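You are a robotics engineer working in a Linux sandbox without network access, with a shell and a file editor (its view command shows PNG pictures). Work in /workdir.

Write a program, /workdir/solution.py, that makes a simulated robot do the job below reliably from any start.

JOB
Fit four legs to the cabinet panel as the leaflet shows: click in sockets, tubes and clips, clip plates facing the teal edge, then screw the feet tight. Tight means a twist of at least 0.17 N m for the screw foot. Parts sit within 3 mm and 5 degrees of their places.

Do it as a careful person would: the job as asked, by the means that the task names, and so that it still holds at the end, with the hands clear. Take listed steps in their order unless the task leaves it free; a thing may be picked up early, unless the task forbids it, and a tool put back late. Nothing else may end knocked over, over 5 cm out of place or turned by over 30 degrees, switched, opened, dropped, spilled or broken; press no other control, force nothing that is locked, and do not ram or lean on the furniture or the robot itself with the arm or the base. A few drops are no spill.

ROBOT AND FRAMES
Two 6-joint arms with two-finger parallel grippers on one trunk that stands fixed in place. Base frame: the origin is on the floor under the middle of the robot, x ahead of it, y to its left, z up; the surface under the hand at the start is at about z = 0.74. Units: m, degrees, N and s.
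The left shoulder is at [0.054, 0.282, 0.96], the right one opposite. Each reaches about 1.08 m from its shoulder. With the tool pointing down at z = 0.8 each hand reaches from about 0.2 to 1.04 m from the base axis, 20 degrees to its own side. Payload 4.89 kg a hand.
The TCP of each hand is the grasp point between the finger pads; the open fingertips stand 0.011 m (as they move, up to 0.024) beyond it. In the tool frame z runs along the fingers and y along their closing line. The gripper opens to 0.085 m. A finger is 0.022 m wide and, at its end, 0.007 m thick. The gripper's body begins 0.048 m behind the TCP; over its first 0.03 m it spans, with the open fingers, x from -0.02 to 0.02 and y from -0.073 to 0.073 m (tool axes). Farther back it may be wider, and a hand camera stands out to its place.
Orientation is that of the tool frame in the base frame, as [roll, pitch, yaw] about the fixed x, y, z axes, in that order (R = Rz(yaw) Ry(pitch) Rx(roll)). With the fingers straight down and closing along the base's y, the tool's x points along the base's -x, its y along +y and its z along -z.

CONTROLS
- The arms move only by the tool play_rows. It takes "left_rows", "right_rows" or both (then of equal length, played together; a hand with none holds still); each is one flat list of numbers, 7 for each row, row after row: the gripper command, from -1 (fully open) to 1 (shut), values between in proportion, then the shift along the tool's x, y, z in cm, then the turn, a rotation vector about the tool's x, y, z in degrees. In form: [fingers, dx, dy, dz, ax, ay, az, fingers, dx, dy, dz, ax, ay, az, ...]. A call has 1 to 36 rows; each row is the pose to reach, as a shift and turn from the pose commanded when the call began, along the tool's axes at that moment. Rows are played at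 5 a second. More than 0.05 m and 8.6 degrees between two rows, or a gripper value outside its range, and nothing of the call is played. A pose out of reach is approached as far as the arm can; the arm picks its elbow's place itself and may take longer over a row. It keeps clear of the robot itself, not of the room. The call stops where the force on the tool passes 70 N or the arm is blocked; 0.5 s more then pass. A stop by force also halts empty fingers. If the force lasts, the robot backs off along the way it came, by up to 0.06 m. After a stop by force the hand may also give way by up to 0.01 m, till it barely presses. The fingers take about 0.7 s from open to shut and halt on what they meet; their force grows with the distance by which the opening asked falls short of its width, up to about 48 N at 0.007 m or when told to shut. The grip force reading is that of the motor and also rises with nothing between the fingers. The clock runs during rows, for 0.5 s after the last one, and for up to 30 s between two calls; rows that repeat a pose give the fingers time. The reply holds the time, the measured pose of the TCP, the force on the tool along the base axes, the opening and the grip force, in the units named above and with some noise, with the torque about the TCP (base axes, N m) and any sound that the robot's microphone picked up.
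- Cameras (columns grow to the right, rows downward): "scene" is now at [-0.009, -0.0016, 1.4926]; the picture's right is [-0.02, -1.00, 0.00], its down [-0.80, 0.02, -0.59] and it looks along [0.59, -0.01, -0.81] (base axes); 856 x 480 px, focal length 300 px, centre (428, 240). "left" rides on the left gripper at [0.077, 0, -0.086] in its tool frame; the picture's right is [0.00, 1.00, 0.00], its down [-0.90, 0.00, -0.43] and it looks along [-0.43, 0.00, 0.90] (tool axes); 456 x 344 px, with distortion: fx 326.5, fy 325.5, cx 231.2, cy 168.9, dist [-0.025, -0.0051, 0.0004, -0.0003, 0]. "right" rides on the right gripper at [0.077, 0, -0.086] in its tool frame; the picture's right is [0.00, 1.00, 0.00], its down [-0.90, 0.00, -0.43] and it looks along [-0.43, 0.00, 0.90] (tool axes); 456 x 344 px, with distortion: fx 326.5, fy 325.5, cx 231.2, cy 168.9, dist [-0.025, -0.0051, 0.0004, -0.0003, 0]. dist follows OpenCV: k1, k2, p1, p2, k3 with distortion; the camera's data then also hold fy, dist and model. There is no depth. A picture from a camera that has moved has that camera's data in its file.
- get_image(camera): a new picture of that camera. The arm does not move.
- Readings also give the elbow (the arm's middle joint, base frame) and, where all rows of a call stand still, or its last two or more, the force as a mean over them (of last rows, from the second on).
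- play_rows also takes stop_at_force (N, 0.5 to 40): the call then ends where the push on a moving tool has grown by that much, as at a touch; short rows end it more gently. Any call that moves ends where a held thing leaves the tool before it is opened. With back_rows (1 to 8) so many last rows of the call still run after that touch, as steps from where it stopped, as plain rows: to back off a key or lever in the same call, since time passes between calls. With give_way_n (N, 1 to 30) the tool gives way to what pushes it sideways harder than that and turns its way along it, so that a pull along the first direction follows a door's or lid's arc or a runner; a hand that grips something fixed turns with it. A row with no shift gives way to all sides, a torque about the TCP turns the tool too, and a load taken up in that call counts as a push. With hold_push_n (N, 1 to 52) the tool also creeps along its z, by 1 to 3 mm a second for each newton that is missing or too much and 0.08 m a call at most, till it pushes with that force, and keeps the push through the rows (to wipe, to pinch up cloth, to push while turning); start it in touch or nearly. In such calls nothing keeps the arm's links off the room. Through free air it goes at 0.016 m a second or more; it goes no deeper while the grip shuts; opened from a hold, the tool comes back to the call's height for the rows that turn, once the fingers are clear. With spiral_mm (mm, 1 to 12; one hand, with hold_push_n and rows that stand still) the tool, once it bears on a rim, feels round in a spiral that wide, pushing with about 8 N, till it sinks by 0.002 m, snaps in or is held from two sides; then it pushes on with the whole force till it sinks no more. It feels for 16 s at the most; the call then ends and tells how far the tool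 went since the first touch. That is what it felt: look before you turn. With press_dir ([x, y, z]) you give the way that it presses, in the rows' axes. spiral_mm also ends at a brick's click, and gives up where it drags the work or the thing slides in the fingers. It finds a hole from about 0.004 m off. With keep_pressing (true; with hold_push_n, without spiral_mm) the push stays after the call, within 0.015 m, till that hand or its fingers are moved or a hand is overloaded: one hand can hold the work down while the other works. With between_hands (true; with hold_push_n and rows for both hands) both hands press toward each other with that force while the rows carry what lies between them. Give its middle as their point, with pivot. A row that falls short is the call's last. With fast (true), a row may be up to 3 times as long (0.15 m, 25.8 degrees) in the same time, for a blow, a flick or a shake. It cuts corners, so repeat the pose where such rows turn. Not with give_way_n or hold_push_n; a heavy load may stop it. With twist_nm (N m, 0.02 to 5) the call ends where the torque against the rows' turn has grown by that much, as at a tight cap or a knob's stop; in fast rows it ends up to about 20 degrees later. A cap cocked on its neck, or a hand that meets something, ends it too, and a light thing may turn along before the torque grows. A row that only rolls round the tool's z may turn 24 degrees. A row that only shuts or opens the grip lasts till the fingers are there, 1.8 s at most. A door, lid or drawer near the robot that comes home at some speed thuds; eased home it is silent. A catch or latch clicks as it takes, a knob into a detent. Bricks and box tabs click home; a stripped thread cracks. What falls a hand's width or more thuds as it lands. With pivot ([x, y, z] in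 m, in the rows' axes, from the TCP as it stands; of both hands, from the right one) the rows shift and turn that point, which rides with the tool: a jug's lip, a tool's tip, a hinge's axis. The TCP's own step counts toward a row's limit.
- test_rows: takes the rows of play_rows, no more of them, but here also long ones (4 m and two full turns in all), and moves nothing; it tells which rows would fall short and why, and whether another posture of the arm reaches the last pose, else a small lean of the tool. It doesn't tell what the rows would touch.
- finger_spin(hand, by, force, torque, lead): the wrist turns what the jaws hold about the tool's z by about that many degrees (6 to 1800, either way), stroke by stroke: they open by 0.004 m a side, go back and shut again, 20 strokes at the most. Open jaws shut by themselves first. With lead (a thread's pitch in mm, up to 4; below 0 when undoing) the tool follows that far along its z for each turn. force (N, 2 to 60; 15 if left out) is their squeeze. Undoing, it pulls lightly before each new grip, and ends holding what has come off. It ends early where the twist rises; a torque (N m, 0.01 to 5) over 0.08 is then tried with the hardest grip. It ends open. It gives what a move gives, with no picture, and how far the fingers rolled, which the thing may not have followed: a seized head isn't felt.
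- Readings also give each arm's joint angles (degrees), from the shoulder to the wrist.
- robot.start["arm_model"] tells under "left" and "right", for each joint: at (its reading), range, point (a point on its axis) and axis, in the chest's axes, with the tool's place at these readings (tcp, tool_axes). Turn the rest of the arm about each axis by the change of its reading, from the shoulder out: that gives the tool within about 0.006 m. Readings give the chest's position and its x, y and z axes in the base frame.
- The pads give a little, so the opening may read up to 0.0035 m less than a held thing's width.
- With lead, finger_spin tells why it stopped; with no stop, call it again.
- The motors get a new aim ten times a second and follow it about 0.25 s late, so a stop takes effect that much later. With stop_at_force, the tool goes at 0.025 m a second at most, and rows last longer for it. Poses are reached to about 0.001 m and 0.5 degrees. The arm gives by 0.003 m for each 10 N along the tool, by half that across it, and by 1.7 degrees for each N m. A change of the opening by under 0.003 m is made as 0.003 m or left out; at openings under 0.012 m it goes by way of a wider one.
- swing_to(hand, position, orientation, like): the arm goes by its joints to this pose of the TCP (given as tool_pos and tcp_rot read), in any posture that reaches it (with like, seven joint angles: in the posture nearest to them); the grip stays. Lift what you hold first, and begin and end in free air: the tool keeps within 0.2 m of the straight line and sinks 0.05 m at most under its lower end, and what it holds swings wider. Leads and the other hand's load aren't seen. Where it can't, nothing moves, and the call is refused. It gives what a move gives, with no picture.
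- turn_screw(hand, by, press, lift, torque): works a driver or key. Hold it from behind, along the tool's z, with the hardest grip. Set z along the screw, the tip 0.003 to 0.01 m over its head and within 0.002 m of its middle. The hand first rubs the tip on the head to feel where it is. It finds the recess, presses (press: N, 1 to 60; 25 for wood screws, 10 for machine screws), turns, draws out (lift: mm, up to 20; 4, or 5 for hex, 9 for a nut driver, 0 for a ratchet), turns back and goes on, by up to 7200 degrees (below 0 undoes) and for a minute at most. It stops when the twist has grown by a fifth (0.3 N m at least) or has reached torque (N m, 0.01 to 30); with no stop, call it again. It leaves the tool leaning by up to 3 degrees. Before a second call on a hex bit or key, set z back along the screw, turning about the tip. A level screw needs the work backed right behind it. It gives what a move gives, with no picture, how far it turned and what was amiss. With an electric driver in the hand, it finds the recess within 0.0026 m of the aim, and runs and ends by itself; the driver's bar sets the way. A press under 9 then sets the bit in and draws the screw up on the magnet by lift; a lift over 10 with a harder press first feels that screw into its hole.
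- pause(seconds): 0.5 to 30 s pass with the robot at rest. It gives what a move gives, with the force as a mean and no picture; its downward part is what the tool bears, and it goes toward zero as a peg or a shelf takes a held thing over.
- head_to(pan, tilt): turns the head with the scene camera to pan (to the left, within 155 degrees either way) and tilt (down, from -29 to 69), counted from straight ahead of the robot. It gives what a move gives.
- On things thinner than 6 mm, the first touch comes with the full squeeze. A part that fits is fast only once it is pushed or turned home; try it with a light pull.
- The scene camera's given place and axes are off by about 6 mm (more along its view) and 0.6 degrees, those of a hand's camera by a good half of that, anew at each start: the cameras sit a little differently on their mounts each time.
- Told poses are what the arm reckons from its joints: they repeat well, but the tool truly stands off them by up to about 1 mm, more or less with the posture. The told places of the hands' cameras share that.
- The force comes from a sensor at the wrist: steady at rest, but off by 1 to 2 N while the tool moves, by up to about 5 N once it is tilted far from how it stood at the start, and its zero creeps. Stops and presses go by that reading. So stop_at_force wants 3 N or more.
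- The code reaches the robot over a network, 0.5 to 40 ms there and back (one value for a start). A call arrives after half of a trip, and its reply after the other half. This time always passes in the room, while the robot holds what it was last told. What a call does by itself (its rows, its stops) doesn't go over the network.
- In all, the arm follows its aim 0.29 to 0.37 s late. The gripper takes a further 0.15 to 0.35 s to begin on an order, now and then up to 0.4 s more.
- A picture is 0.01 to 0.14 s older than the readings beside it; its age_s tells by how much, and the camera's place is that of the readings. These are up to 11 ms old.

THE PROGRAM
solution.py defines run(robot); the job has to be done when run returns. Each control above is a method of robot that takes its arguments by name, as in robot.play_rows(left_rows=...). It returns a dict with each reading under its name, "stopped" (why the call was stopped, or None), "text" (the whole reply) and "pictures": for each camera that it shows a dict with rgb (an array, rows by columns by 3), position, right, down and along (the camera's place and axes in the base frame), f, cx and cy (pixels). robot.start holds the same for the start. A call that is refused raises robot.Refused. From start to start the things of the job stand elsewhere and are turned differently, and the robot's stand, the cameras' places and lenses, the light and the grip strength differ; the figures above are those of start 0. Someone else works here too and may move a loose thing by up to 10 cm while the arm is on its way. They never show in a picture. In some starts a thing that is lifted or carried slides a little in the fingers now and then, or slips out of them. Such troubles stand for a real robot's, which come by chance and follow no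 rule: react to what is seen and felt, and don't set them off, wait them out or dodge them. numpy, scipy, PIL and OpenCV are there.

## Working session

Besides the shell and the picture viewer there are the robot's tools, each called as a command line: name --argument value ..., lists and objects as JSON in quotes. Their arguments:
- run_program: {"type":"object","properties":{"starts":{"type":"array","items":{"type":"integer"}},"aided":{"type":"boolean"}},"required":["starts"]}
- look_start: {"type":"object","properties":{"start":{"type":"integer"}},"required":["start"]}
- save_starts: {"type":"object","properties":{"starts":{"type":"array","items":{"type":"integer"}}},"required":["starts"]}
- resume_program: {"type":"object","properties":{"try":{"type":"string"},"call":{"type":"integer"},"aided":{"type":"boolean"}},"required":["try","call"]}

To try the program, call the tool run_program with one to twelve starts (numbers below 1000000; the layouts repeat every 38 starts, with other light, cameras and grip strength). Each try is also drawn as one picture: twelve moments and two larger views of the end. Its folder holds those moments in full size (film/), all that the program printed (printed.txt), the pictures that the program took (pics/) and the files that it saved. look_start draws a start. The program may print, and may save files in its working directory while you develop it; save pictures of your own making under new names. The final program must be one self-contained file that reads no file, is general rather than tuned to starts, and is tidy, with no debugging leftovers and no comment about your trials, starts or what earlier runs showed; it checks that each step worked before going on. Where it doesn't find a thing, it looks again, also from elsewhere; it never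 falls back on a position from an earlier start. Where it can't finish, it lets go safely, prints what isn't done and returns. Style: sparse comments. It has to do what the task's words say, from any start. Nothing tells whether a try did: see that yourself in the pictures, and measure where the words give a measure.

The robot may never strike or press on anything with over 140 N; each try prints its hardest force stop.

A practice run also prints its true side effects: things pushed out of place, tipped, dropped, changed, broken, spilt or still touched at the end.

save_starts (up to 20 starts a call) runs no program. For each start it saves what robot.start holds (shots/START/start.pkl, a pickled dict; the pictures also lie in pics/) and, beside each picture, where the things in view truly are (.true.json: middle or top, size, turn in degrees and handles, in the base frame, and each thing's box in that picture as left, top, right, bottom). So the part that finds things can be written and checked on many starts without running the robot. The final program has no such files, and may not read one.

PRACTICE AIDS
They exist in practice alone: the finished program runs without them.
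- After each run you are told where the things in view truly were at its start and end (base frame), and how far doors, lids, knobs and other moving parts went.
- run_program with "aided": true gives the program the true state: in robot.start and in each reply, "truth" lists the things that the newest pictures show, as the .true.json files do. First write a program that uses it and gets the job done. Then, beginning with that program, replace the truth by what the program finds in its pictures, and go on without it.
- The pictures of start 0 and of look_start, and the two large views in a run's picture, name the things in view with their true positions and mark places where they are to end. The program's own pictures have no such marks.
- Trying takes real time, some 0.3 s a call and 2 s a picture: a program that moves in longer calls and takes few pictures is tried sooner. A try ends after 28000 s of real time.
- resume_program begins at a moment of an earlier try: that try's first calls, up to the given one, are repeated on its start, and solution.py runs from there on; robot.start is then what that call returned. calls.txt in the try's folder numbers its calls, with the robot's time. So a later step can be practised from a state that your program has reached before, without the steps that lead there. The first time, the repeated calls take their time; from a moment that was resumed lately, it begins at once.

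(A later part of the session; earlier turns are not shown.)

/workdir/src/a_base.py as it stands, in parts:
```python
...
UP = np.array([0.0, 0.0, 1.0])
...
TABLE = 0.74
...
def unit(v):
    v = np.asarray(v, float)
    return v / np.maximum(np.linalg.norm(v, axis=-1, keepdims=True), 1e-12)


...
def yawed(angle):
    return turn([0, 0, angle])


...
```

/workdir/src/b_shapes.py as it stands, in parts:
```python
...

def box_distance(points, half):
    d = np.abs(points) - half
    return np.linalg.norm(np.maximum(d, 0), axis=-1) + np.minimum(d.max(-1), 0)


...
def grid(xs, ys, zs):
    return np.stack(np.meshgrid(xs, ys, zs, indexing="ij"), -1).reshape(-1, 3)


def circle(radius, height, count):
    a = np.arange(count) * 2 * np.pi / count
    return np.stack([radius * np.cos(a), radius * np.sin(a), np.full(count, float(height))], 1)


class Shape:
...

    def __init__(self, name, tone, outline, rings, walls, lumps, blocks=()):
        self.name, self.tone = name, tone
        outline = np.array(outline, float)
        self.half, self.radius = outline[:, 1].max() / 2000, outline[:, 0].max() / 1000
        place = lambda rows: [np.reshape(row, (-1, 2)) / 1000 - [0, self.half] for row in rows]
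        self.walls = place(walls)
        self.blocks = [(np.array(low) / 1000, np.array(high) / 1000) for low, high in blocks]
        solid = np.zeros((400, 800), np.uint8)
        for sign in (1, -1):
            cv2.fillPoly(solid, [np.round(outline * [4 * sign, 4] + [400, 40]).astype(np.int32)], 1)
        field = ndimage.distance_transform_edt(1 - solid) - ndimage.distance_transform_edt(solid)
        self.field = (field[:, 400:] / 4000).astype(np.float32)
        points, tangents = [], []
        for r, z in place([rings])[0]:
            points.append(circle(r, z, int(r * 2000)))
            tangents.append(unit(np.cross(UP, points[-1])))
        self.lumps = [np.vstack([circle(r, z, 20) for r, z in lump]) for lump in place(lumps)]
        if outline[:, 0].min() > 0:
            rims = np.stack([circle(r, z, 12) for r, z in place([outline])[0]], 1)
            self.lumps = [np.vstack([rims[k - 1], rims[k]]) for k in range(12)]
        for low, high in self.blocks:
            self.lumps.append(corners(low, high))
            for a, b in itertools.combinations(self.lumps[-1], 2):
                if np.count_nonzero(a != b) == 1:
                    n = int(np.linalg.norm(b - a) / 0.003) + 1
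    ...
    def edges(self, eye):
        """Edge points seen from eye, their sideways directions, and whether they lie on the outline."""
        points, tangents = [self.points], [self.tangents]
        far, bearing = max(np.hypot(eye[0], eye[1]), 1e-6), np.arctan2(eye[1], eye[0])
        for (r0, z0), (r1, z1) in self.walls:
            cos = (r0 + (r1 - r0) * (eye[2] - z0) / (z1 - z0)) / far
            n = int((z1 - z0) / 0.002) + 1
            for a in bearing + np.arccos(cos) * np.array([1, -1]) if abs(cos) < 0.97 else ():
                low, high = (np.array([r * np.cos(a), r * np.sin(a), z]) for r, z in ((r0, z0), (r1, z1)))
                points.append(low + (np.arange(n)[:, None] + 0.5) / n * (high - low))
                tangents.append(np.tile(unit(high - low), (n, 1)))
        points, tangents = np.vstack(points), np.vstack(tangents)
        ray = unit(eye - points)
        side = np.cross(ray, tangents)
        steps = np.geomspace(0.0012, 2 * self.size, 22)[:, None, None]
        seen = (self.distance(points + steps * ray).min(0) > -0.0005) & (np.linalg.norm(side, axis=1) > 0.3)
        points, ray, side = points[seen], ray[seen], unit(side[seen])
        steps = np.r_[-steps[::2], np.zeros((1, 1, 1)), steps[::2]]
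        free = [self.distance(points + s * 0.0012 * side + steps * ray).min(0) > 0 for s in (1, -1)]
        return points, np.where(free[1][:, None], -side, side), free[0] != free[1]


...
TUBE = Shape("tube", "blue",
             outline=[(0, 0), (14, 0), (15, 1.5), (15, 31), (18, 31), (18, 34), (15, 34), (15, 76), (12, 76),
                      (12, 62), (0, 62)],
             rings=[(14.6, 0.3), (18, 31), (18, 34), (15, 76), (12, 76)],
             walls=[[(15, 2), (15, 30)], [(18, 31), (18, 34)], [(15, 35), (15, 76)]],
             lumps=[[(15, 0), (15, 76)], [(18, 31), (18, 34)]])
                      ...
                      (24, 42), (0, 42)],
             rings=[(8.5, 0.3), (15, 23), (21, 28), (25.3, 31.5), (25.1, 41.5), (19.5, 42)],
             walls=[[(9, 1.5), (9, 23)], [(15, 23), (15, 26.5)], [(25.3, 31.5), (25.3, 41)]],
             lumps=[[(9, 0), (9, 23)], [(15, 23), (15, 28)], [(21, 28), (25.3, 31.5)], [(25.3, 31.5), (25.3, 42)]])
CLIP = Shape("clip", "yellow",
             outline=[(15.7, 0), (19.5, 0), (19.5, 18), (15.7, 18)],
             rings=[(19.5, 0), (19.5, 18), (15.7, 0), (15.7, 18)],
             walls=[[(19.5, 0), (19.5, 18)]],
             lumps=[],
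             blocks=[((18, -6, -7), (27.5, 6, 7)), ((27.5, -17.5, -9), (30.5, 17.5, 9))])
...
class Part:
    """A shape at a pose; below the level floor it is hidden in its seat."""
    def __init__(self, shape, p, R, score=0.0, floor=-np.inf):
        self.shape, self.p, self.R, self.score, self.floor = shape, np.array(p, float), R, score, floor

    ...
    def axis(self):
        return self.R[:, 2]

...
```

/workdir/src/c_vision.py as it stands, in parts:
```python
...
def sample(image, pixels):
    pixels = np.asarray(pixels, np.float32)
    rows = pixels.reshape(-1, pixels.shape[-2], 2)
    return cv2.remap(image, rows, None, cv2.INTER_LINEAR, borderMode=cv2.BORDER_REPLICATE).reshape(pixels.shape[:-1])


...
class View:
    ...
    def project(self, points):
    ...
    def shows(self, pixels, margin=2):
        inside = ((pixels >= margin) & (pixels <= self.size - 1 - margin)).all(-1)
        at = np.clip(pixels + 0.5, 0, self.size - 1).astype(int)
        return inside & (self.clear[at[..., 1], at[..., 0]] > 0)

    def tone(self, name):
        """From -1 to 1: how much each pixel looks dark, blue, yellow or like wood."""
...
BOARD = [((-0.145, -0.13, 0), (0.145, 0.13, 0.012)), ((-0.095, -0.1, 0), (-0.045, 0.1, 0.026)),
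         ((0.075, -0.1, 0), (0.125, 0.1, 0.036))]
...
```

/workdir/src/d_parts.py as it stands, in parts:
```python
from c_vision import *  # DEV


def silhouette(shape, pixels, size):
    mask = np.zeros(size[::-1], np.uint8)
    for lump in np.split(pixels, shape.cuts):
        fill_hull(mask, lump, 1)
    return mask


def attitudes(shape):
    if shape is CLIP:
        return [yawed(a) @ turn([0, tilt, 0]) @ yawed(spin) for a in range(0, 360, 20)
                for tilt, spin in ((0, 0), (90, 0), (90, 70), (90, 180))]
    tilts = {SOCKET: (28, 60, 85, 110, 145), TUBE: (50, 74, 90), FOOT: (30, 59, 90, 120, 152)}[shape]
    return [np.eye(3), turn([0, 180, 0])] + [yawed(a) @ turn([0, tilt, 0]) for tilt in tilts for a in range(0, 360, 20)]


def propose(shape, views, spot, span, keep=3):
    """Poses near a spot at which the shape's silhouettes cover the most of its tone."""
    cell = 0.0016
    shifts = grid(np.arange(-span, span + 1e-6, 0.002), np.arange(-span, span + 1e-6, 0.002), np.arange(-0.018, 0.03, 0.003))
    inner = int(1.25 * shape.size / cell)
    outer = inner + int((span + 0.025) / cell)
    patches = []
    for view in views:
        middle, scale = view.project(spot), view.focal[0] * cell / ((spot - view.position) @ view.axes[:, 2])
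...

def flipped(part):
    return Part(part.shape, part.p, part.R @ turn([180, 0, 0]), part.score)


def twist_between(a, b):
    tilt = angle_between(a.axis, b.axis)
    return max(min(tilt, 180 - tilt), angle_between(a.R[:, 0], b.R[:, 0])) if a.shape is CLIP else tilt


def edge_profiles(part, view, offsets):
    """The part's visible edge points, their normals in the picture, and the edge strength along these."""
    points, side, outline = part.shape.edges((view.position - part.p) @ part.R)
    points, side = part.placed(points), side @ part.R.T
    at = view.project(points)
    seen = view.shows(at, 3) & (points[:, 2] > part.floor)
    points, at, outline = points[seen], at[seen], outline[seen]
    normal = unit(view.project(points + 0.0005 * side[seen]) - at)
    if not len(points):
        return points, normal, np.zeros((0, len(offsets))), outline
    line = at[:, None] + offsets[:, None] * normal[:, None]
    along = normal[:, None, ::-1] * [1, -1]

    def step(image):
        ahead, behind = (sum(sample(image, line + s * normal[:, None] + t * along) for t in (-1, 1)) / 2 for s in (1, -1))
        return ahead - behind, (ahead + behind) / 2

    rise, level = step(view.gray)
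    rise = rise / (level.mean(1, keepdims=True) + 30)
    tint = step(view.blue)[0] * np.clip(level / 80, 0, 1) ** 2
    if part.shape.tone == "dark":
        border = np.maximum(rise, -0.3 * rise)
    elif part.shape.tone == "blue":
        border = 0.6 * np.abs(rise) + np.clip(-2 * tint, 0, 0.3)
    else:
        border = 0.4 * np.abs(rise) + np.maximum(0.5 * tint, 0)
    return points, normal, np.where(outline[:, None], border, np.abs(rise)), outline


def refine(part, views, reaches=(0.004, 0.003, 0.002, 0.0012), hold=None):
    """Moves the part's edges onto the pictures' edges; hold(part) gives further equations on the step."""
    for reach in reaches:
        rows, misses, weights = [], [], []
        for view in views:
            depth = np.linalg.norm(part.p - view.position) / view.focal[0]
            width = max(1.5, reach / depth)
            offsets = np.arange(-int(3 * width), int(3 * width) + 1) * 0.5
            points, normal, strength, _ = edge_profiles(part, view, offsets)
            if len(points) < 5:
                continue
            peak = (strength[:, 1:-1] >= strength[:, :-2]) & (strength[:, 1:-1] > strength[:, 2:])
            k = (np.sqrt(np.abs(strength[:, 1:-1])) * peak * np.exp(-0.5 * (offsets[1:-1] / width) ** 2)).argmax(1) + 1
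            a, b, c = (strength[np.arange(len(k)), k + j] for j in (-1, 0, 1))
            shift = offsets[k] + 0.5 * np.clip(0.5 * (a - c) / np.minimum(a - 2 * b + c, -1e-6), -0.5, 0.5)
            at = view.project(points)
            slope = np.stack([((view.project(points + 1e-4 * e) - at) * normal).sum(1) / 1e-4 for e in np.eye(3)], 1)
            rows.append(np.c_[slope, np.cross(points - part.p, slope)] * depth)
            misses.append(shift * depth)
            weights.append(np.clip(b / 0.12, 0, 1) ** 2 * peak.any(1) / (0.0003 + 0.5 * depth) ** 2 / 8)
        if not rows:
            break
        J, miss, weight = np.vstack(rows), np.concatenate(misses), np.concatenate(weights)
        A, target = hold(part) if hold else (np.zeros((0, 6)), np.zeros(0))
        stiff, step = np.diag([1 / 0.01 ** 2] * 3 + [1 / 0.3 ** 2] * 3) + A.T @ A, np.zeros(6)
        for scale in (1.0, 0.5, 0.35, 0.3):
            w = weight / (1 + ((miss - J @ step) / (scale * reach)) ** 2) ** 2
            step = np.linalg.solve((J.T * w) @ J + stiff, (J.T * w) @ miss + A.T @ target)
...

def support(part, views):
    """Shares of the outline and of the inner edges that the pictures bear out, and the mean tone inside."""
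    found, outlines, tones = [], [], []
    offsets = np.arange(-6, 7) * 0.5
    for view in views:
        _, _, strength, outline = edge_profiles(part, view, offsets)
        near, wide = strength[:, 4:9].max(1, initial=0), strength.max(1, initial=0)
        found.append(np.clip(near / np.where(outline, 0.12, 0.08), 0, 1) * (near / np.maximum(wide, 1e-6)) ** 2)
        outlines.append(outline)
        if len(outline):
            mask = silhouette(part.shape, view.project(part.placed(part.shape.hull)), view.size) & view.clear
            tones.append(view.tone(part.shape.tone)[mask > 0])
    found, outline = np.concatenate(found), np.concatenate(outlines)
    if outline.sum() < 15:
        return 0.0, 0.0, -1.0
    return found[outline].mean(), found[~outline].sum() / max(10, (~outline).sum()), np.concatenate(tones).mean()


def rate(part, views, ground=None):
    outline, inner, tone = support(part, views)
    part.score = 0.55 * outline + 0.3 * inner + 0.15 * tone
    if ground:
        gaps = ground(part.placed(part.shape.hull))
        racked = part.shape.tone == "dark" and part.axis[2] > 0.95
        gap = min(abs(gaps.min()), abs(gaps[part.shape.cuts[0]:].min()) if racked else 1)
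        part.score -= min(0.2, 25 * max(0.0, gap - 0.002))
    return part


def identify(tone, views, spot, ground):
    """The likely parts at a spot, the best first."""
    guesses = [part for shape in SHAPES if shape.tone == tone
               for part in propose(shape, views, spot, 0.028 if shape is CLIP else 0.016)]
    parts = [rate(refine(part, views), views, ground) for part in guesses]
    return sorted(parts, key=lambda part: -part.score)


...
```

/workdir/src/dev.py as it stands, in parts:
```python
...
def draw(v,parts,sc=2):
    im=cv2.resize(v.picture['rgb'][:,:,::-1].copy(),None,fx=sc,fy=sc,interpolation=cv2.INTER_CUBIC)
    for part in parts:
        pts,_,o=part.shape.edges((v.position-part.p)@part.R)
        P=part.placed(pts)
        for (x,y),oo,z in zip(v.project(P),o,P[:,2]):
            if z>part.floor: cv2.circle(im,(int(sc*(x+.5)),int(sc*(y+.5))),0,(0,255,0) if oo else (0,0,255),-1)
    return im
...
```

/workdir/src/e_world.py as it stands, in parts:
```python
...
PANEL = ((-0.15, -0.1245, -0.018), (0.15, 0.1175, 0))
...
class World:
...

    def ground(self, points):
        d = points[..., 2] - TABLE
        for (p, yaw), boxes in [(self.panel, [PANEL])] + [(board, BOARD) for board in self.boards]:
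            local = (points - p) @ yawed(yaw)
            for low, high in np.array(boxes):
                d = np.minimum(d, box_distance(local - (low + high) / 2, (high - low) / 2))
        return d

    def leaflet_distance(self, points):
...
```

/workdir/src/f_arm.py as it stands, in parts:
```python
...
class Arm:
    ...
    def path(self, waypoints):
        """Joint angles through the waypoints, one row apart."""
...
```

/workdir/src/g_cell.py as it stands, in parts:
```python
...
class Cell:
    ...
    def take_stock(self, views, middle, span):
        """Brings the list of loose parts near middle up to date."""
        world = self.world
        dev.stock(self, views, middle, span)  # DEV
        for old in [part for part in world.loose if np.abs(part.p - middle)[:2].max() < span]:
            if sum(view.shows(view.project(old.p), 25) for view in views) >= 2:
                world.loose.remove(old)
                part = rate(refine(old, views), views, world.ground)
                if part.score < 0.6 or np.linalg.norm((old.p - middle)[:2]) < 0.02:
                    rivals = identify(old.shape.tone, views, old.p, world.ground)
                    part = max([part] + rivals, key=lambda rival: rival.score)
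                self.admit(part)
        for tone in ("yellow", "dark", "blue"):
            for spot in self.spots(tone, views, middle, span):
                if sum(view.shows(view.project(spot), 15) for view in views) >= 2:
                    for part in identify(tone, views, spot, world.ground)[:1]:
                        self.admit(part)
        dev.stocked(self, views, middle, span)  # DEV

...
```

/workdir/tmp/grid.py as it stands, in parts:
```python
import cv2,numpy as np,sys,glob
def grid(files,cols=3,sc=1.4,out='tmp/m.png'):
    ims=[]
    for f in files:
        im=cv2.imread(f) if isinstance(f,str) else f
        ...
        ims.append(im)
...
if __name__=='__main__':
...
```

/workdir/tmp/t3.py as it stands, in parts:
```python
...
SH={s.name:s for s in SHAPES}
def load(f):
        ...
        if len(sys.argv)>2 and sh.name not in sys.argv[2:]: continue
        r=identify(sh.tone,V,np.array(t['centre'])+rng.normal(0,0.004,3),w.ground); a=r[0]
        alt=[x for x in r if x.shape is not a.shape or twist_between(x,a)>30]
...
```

View /workdir/tmp/m.png

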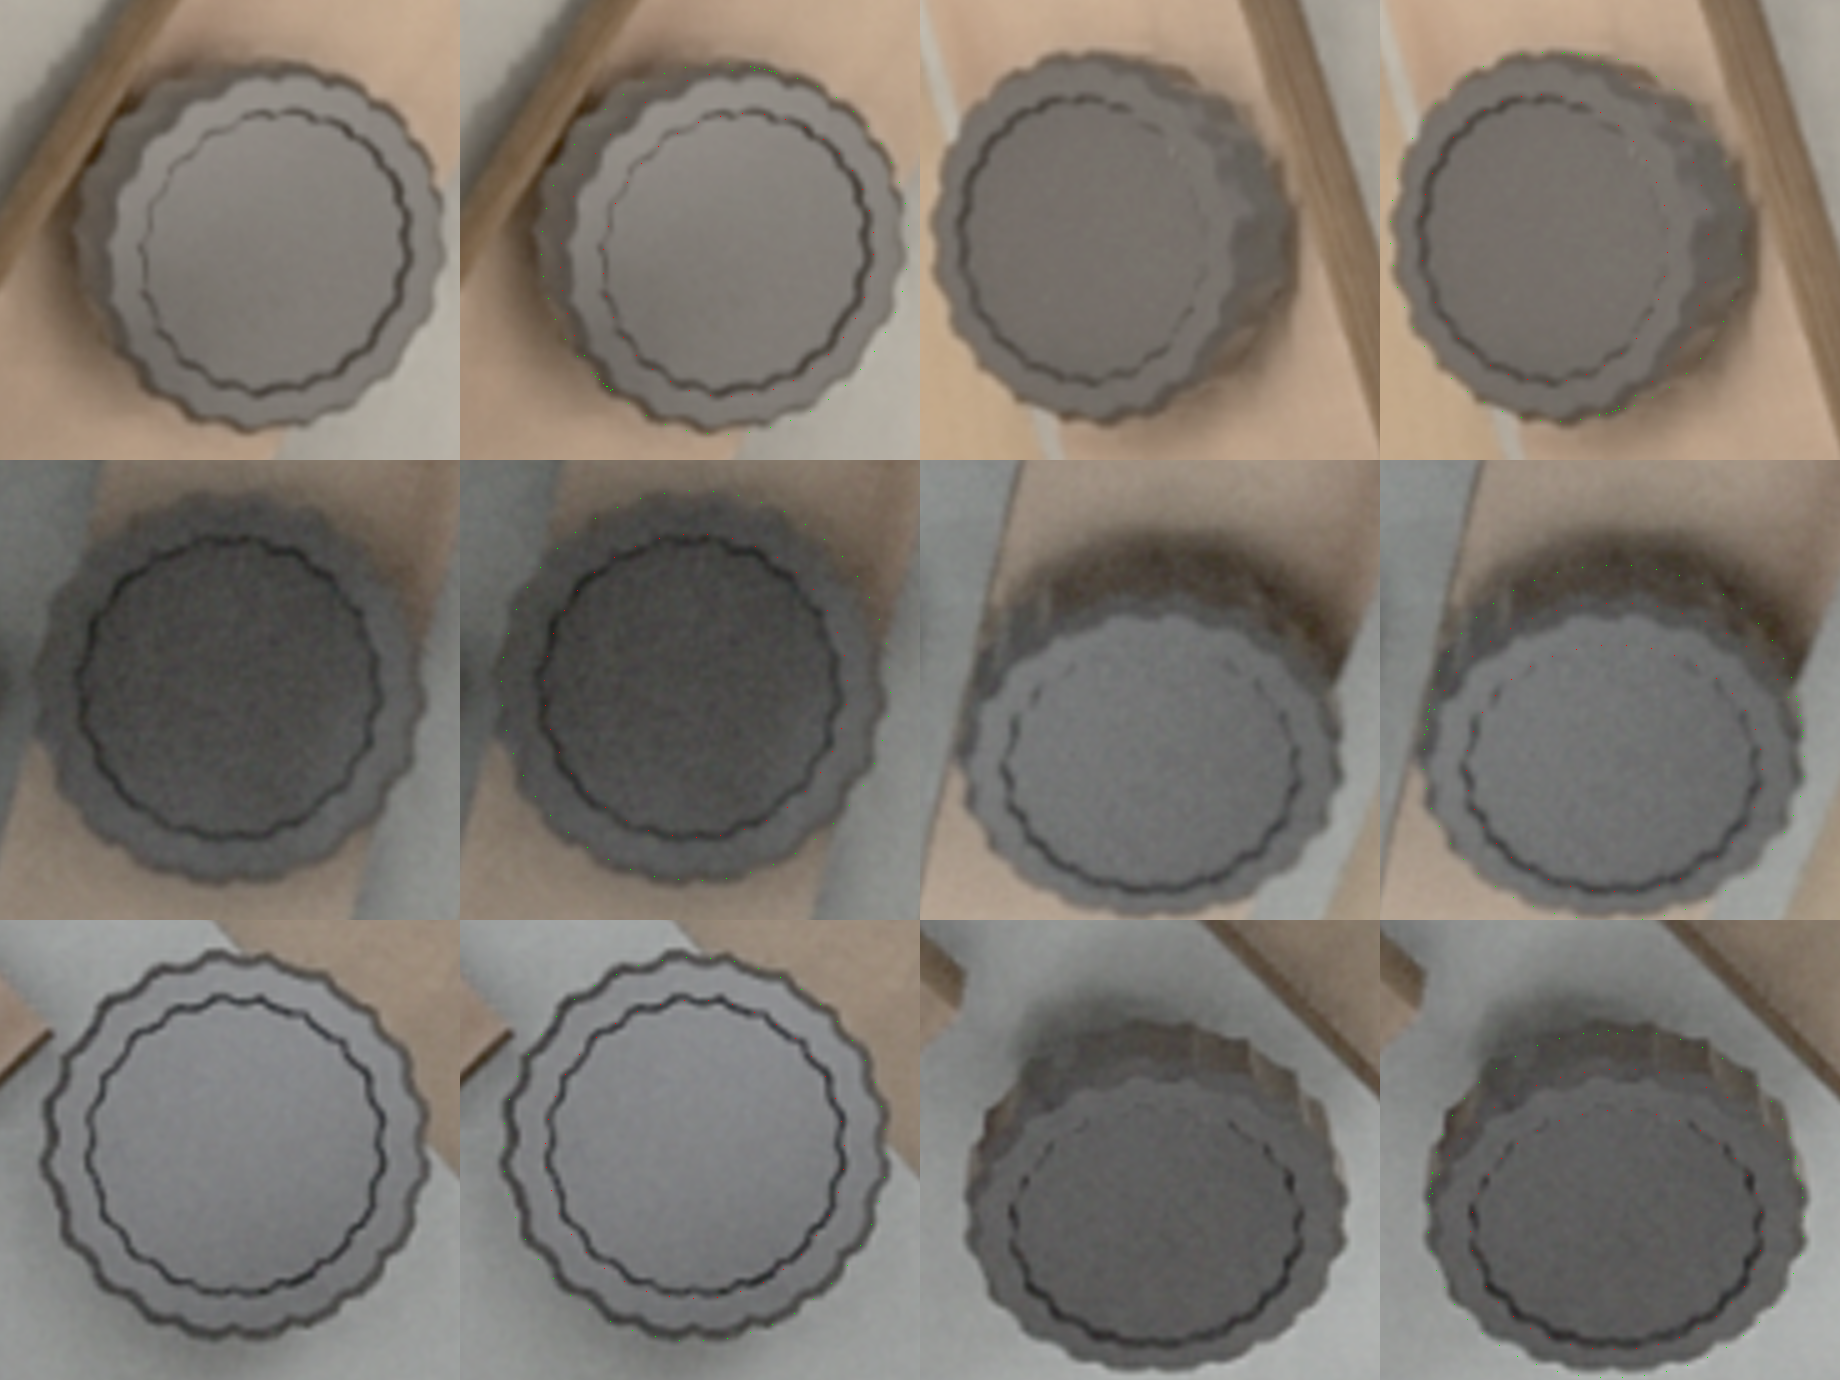

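```bash
cd /workdir; cp -r src tmp/src_v1; python - <<'E'
import re
def sub(f,a,b,n=1):
    s=open(f).read(); assert a in s,(f,a); open(f,'w').write(s.replace(a,b,n))
f='src/b_shapes.py'
sub(f,"def __init__(self, name, tone, outline, rings, walls, lumps, blocks=()):","def __init__(self, name, tone, outline, rings, walls, lumps, blocks=(), grooves=()):")
sub(f,"""        for r, z in place([rings])[0]:
            points.append(circle(r, z, int(r * 2000)))
            tangents.append(unit(np.cross(UP, points[-1])))
""","""        for r, z in place([[*grooves, *rings]])[0]:
            points.append(circle(r, z, int(r * 2000)))
            tangents.append(unit(np.cross(UP, points[-1])))
        self.grooved = sum(map(len, points[:len(grooves)]))
""")
sub(f,'''"""Edge points seen from eye, their sideways directions, and whether they lie on the outline."""''','''"""Edge points seen from eye, their sideways directions, and their kinds."""''')
sub(f,"return points, np.where(free[1][:, None], -side, side), free[0] != free[1]","""kind = np.where(np.flatnonzero(seen) < self.grooved, GROOVE, np.where(free[0] != free[1], OUTLINE, INNER))
        return points, np.where(free[1][:, None], -side, side), kind""")
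sub(f,"(25.1, 41.5), (19.5, 42)],","(25.1, 41.5)],")
sub(f,"[(25.3, 31.5), (25.3, 42)]])","[(25.3, 31.5), (25.3, 42)]],\n             grooves=[(19.7, 42)])")
sub(f,"\n\n\ndef box_distance","\n\nINNER, OUTLINE, GROOVE = range(3)\n\n\ndef box_distance")
f='src/d_parts.py'
s=open(f).read()
a=s.index("def propose"); b=s.index("def flipped")
s=s[:a]+'''def propose(shape, views, spot, span, height, keep=3):
    """Poses near a spot, resting on the ground, at which the shape's silhouettes stand out most by their tone."""
    cell, near = 0.0016, np.arange(-span, span + 1e-6, 0.002)
    levels = np.arange(TABLE + 0.008, TABLE + 0.075, 0.003)
    places = grid(spot[0] + near, spot[1] + near, levels)
    wide = np.arange(-25, len(near) + 25) * 0.002 - span
    relief = height(spot + grid(wide, wide, [0])).reshape(len(wide), -1)
    reliefs = np.stack([ndimage.minimum_filter(relief, 7), ndimage.maximum_filter(relief, 7)])
    windows = np.lib.stride_tricks.sliding_window_view(reliefs, (len(near), len(near)), (1, 2))
    inner = int(1.25 * shape.size / cell) + 4
    outer = inner + int((span + 0.025) / cell)
    patches = []
    for view in views:
        middle, scale = view.project(spot), view.focal[0] * cell / ((spot - view.position) @ view.axes[:, 2])
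        if scale > 0 and view.shows(middle):
            warp = np.c_[np.eye(2) * scale, middle - outer * scale]
            patch = cv2.warpAffine(view.tone(shape.tone) * view.clear, warp, (2 * outer + 1,) * 2,
                                   flags=cv2.INTER_LINEAR | cv2.WARP_INVERSE_MAP)
            at = np.clip((view.project(places) - middle) / scale + outer - inner + 0.5, 0, 2 * (outer - inner))
            patches.append((view, middle, scale, patch, at.astype(int)))
    found = []
    for R in attitudes(shape) if patches else ():
        hull = shape.hull @ R.T
        i, j = np.round(hull[:, :2].T / 0.002).astype(int) + 25
        rests = windows[:, i, j] - hull[:, 2, None, None]
        first = shape.cuts[0] if shape.tone == "dark" and R[2, 2] > 0.99 else 0
        low = np.maximum(rests[0, first:].max(0), TABLE - hull[:, 2].min())
        allowed = ((levels > low[..., None] - 0.004) & (levels < rests[1].max(0)[..., None] + 0.004)).ravel()
        middling = [*spot[:2], np.median(low)]
        total = 0.0
        for view, middle, scale, patch, at in patches:
            pixels = (view.project(middling + hull) - view.project(middling)) / scale + inner
            mask = silhouette(shape, pixels, (2 * inner + 1,) * 2)
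            template = (1 + RING) * mask - RING * cv2.dilate(mask, np.ones((7, 7), np.uint8))
            total = total + cv2.matchTemplate(patch, template.astype(np.float32), cv2.TM_CCORR)[at[:, 1], at[:, 0]]
        k = np.where(allowed, total, -np.inf).argmax()
        found.append(Part(shape, places[k], R, total[k]))
    found.sort(key=lambda part: -part.score)
    chosen = [part for part in found if abs(part.axis[2]) > 0.99][:2]
    for part in found:
        if len(chosen) < 2 + keep and all(twist_between(part, other) > 25 for other in chosen):
            chosen.append(part)
    return chosen + [flipped(part) for part in chosen if shape is TUBE and not any(
        twist_between(flipped(part), other) < 20 for other in chosen)]


'''+s[b:]
s=s.replace("from c_vision import *  # DEV\n","from c_vision import *  # DEV\nRING = 1.0\n")
open(f,'w').write(s)
sub(f,"points, side, outline = part.shape.edges","points, side, kind = part.shape.edges")
sub(f,"points, at, outline = points[seen], at[seen], outline[seen]","points, at, kind = points[seen], at[seen], kind[seen]")
sub(f,"np.zeros((0, len(offsets))), outline","np.zeros((0, len(offsets))), kind")
sub(f,"""    def step(image):
        ahead, behind = (sum(sample(image, line + s * normal[:, None] + t * along) for t in (-1, 1)) / 2 for s in (1, -1))
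        return ahead - behind, (ahead + behind) / 2

    rise, level = step(view.gray)
    rise = rise / (level.mean(1, keepdims=True) + 30)
    tint = step(view.blue)[0] * np.clip(level / 80, 0, 1) ** 2
""","""    def beside(image, s):
        return sum(sample(image, line + s * normal[:, None] + t * along) for t in (-1, 1)) / 2

    ahead, behind = beside(view.gray, 1), beside(view.gray, -1)
    level = (ahead + behind) / 2
    scale = level.mean(1, keepdims=True) + 30
    rise = (ahead - behind) / scale
    tint = (beside(view.blue, 1) - beside(view.blue, -1)) * np.clip(level / 80, 0, 1) ** 2
""")
sub(f,"""    return points, normal, np.where(outline[:, None], border, np.abs(rise)), outline
""","""    strength = np.where(kind[:, None] == OUTLINE, border, np.abs(rise))
    if GROOVE in kind:
        dip = (np.minimum(beside(view.gray, 2), beside(view.gray, -2)) - beside(view.gray, 0)) / scale
        strength[kind == GROOVE] = np.maximum(2.5 * dip[kind == GROOVE], 0)
    return points, normal, strength, kind
""")
sub(f,"points, normal, strength, _ = edge_profiles(part, view, offsets)","points, normal, strength, kind = edge_profiles(part, view, offsets)")
sub(f,"weights.append(np.clip(b / 0.12, 0, 1) ** 2 * peak.any(1) / (0.0003 + 0.5 * depth) ** 2 / 8)","trust = np.clip(b / 0.12, 0, 1) ** 2 * peak.any(1) * np.where(kind == GROOVE, 5, 1)\n            weights.append(trust / (0.0003 + 0.5 * depth) ** 2 / 8)")
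sub(f,"""        _, _, strength, outline = edge_profiles(part, view, offsets)
""","""        _, _, strength, kind = edge_profiles(part, view, offsets)
        outline = kind == OUTLINE
""")
sub(f,'''def support(part''','''def level(part):
    """Holds a part's axis vertical, either way up."""
    return np.eye(6)[3:5] / 0.002, np.cross(part.axis, UP * np.sign(part.axis[2]))[:2] / 0.002


def support(part''')
sub(f,'''def identify(tone, views, spot, ground):''','''def identify(tone, views, spot, world):''')
sub(f,'''propose(shape, views, spot, 0.028 if shape is CLIP else 0.016)]
    parts = [rate(refine(part, views), views, ground) for part in guesses]
''','''propose(shape, views, spot, 0.028 if shape is CLIP else 0.016, world.height)]
    parts = [refine(part, views, hold=level if abs(part.axis[2]) > 0.99 else None) for part in guesses]
    parts += [refine(part, views, (0.002, 0.0012)) for part in parts if abs(part.axis[2]) > 0.999]
    parts = [rate(part, views, world.ground) for part in parts]
''')
sub(f,"    if ground:\n","    if ground:\n        part.score += 0.03 * (abs(part.axis[2]) > 0.9995)\n")
f='src/e_world.py'
sub(f,'''    def ground(self, points):
        d = points[..., 2] - TABLE
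        for (p, yaw), boxes in [(self.panel, [PANEL])] + [(board, BOARD) for board in self.boards]:
            local = (points - p) @ yawed(yaw)
            for low, high in np.array(boxes):
                d = np.minimum(d, box_distance(local - (low + high) / 2, (high - low) / 2))
        return d
''','''    def boxes(self, points):
        """For each box of the furniture: the points from its middle, its half size and its top."""
        for (p, yaw), boxes in [(self.panel, [PANEL])] + [(board, BOARD) for board in self.boards]:
            local = (points - p) @ yawed(yaw)
            for low, high in np.array(boxes):
                yield local - (low + high) / 2, (high - low) / 2, p[2] + high[2]

    def ground(self, points):
        return np.min([points[..., 2] - TABLE] + [box_distance(at, half) for at, half, _ in self.boxes(points)], 0)

    def height(self, points):
        return np.max([np.where((np.abs(at) < half)[..., :2].all(-1), top, TABLE) for at, half, top in self.boxes(points)], 0)
''')
f='src/g_cell.py'
sub(f,"identify(old.shape.tone, views, old.p, world.ground)","identify(old.shape.tone, views, old.p, world)")
sub(f,"identify(tone, views, spot, world.ground)","identify(tone, views, spot, world)")
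sub('tmp/t3.py',"rng.normal(0,0.004,3),w.ground)","rng.normal(0,0.004,3),w)")
sub('src/dev.py',"if oo else","if oo==1 else")
E
time python tmp/t3.py 'runs/01[56]*/stock*.pkl' | tail -50
```

```text
start11/stock_0070.pkl foot 92 -> foot 180 0.50 [0.38 0.52 0.74] [-1.   9.8 12.6] alt [('socket', 1, 0.47)]
start11/stock_0102.pkl socket 110 -> foot 160 0.50 [0.53 0.48 0.79] [-6.3  1.9  6. ] alt [('socket', 148, 0.47)]
start11/stock_0114.pkl foot 58 -> foot 180 0.61 [0.64 0.42 0.82] [-6.6 -6.1 18.9] alt [('foot', 55, 0.6)]
start0/stock_0070.pkl foot 59 -> foot 158 0.56 [0.6  0.4  0.76] [ 0.6 -4.1 10.5] alt [('socket', 0, 0.5)]
start0/stock_0108.pkl tube 90 -> tube 86 0.58 [0.68 0.36 0.63] [1.2 0.1 0.9] alt [('tube', 1, 0.43)]
start1/stock_0094.pkl foot 0 -> foot 12 0.72 [0.8  0.72 0.45] [ 0.6 -5.  -3.1] alt [('foot', 180, 0.48)]
start1/stock_0132.pkl tube 0 -> tube 0 0.60 [0.61 0.73 0.12] [ 0.2 -0.4  0.4] alt [('tube', 180, 0.44)]
start12/stock_0138.pkl foot 0 -> foot 0 0.77 [0.76 0.59 0.95] [-0.2 -1.  -2.1] alt [('socket', 0, 0.74)]
start2/stock_0058.pkl socket 110 -> socket 180 0.52 [0.56 0.39 0.65] [  1.5  -1.9 -10. ] alt [('socket', 0, 0.49)]
start2/stock_0114.pkl foot 0 -> foot 10 0.66 [0.85 0.69 0.34] [ 0.6  1.8 -3.4] alt [('socket', 146, 0.43)]
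start22/stock_0132.pkl tube 0 -> tube 88 0.33 [ 0.28  0.6  -0.01] [-18.4  16.5 -17.1] alt [('tube', 128, 0.23)]
start3/stock_0114.pkl foot 0 -> socket 21 0.62 [0.82 0.39 0.38] [-1.6  2.9  5.7] alt [('foot', 11, 0.61)]
start30/stock_0094.pkl foot 0 -> foot 0 0.75 [0.71 0.61 0.97] [ 1.7  1.1 -1.9] alt [('socket', 0, 0.72)]
start30/stock_0114.pkl foot 59 -> foot 56 0.59 [0.72 0.56 0.91] [ 0.6 -0.3 -4.3] alt [('foot', 155, 0.52)]
start32/stock_0058.pkl socket 28 -> socket 33 0.74 [0.86 0.51 0.96] [-1.1 -0.6 -1. ] alt [('socket', 1, 0.7)]
start32/stock_0082.pkl socket 110 -> socket 111 0.60 [0.65 0.53 0.86] [-1.4 -1.1 -4.5] alt [('foot', 179, 0.52)]
start32/stock_0126.pkl socket 110 -> foot 151 0.59 [0.58 0.47 0.85] [-7.9 -0.8  4.7] alt [('socket', 0, 0.57)]
start32/stock_0138.pkl foot 0 -> foot 0 0.74 [0.75 0.56 0.87] [-0.1 -0.2 -2.3] alt [('socket', 0, 0.72)]
start34/stock_0070.pkl foot 7 -> foot 0 0.78 [0.78 0.64 0.83] [-2.7  0.  -1.4] alt [('socket', 1, 0.63)]
start34/stock_0088.pkl tube 0 -> tube 180 0.40 [ 0.44  0.45 -0.08] [  1.5  10.1 -11. ] alt [('tube', 0, 0.4)]
start34/stock_0132.pkl tube 90 -> tube 80 0.44 [0.42 0.39 0.64] [ 2.  -1.1  4.1] alt [('tube', 100, 0.4)]
start5/stock_0070.pkl foot 59 -> foot 180 0.52 [0.42 0.47 0.78] [-4.8 -3.5  3.9] alt [('foot', 144, 0.51)]
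start5/stock_0088.pkl tube 90 -> tube 86 0.61 [0.57 0.82 0.74] [-0.2 -1.7 -4.2] alt [('tube', 92, 0.49)]
start5/stock_0108.pkl tube 90 -> tube 96 0.55 [0.66 0.36 0.54] [0.  0.2 0.9] alt [('tube', 81, 0.44)]
start5/stock_0132.pkl tube 90 -> tube 91 0.49 [0.5  0.59 0.5 ] [ 0.5 -2.4 -3.8] alt [('tube', 57, 0.36)]
start5/stock_0138.pkl foot 0 -> foot 0 0.75 [0.73 0.57 0.97] [ 0.2 -1.  -2.5] alt [('socket', 2, 0.74)]
start7/stock_0102.pkl socket 28 -> socket 34 0.75 [0.87 0.57 0.97] [ 0.9 -0.7 -1.4] alt [('socket', 0, 0.73)]
('clip', 0) 26 score 0.87 min 0.80 margin min 0.21 err mean [-0.   0.2 -0.2  0.5] sd [0.7 0.8 0.4 0.6]
('foot', 0) 37 score 0.78 min 0.62 margin min 0.01 err mean [-0.   0.1 -1.8  1.2] sd [0.9 1.3 1.4 4.5]
('foot', 60) 9 score 0.65 min 0.52 margin min 0.00 err mean [-1.1 -1.5  2.5 36.8] sd [ 2.7  2.5  7.1 54.9]
('foot', 90) 1 score 0.50 min 0.50 margin min 0.03 err mean [-1.   9.8 12.6 88. ] sd [0. 0. 0. 0.]
('foot', 180) 5 score 0.82 min 0.79 margin min 0.23 err mean [-0.3 -0.4  2.4 -0.7] sd [0.8 0.7 0.5 0.7]
('socket', 0) 40 score 0.78 min 0.72 margin min 0.05 err mean [-0.   0.2 -0.4  0.2] sd [0.7 0.8 0.3 0.4]
('socket', 30) 3 score 0.76 min 0.74 margin min 0.02 err mean [ 0.1 -0.  -0.9  3. ] sd [0.9 0.9 0.5 3.4]
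('socket', 120) 9 score 0.73 min 0.50 margin min 0.02 err mean [-1.4 -0.2 -0.7 17.9] sd [ 3.2  1.1  4.4 26.2]
('tube', 0) 9 score 0.59 min 0.33 margin min 0.00 err mean [-1.8  2.9 -3.4 29.9] sd [ 6.   5.8  5.9 59.7]
('tube', 90) 43 score 0.73 min 0.44 margin min 0.04 err mean [ 0.1 -0.1 -0.1 -0.4] sd [0.9 0.9 1.4 2.5]
real	1m19.107s
user	1m18.871s
sys	0m0.367s
```

```bash
cd /workdir; cat > tmp/t5.py <<'E'
import sys; sys.path.insert(0,'tmp')
from t3 import *
ims=[]
for f in sys.argv[1:]:
    s,n=f.split(':'); f=glob.glob(f'runs/01[56]_start{s}/stock_{int(n):04d}.pkl')[0]
    D,w,V=load(f)
    t=min(D['truth0'],key=lambda t:np.linalg.norm(t['centre']-D['middle'])); sh=SH[t['name'].split()[-1]]
    for v in V:
        sc=2; c=(v.project(np.array(t['centre']))*sc).astype(int)
        for im in (dev.draw(v,[],sc),cv2.cvtColor(cv2.resize((v.tone(sh.tone)*127+128).astype(np.uint8),None,fx=sc,fy=sc),cv2.COLOR_GRAY2BGR)):
            im=cv2.copyMakeBorder(im,300,300,300,300,0)
            ims.append(im[c[1]+180:c[1]+420,c[0]+180:c[0]+420])
mgrid(ims,8,1)
E
python tmp/t5.py 11:70 11:102 11:114 0:70 2:58 32:126 22:132 34:88 34:132 5:132 5:108 0:108
```

```text
(no output)
```

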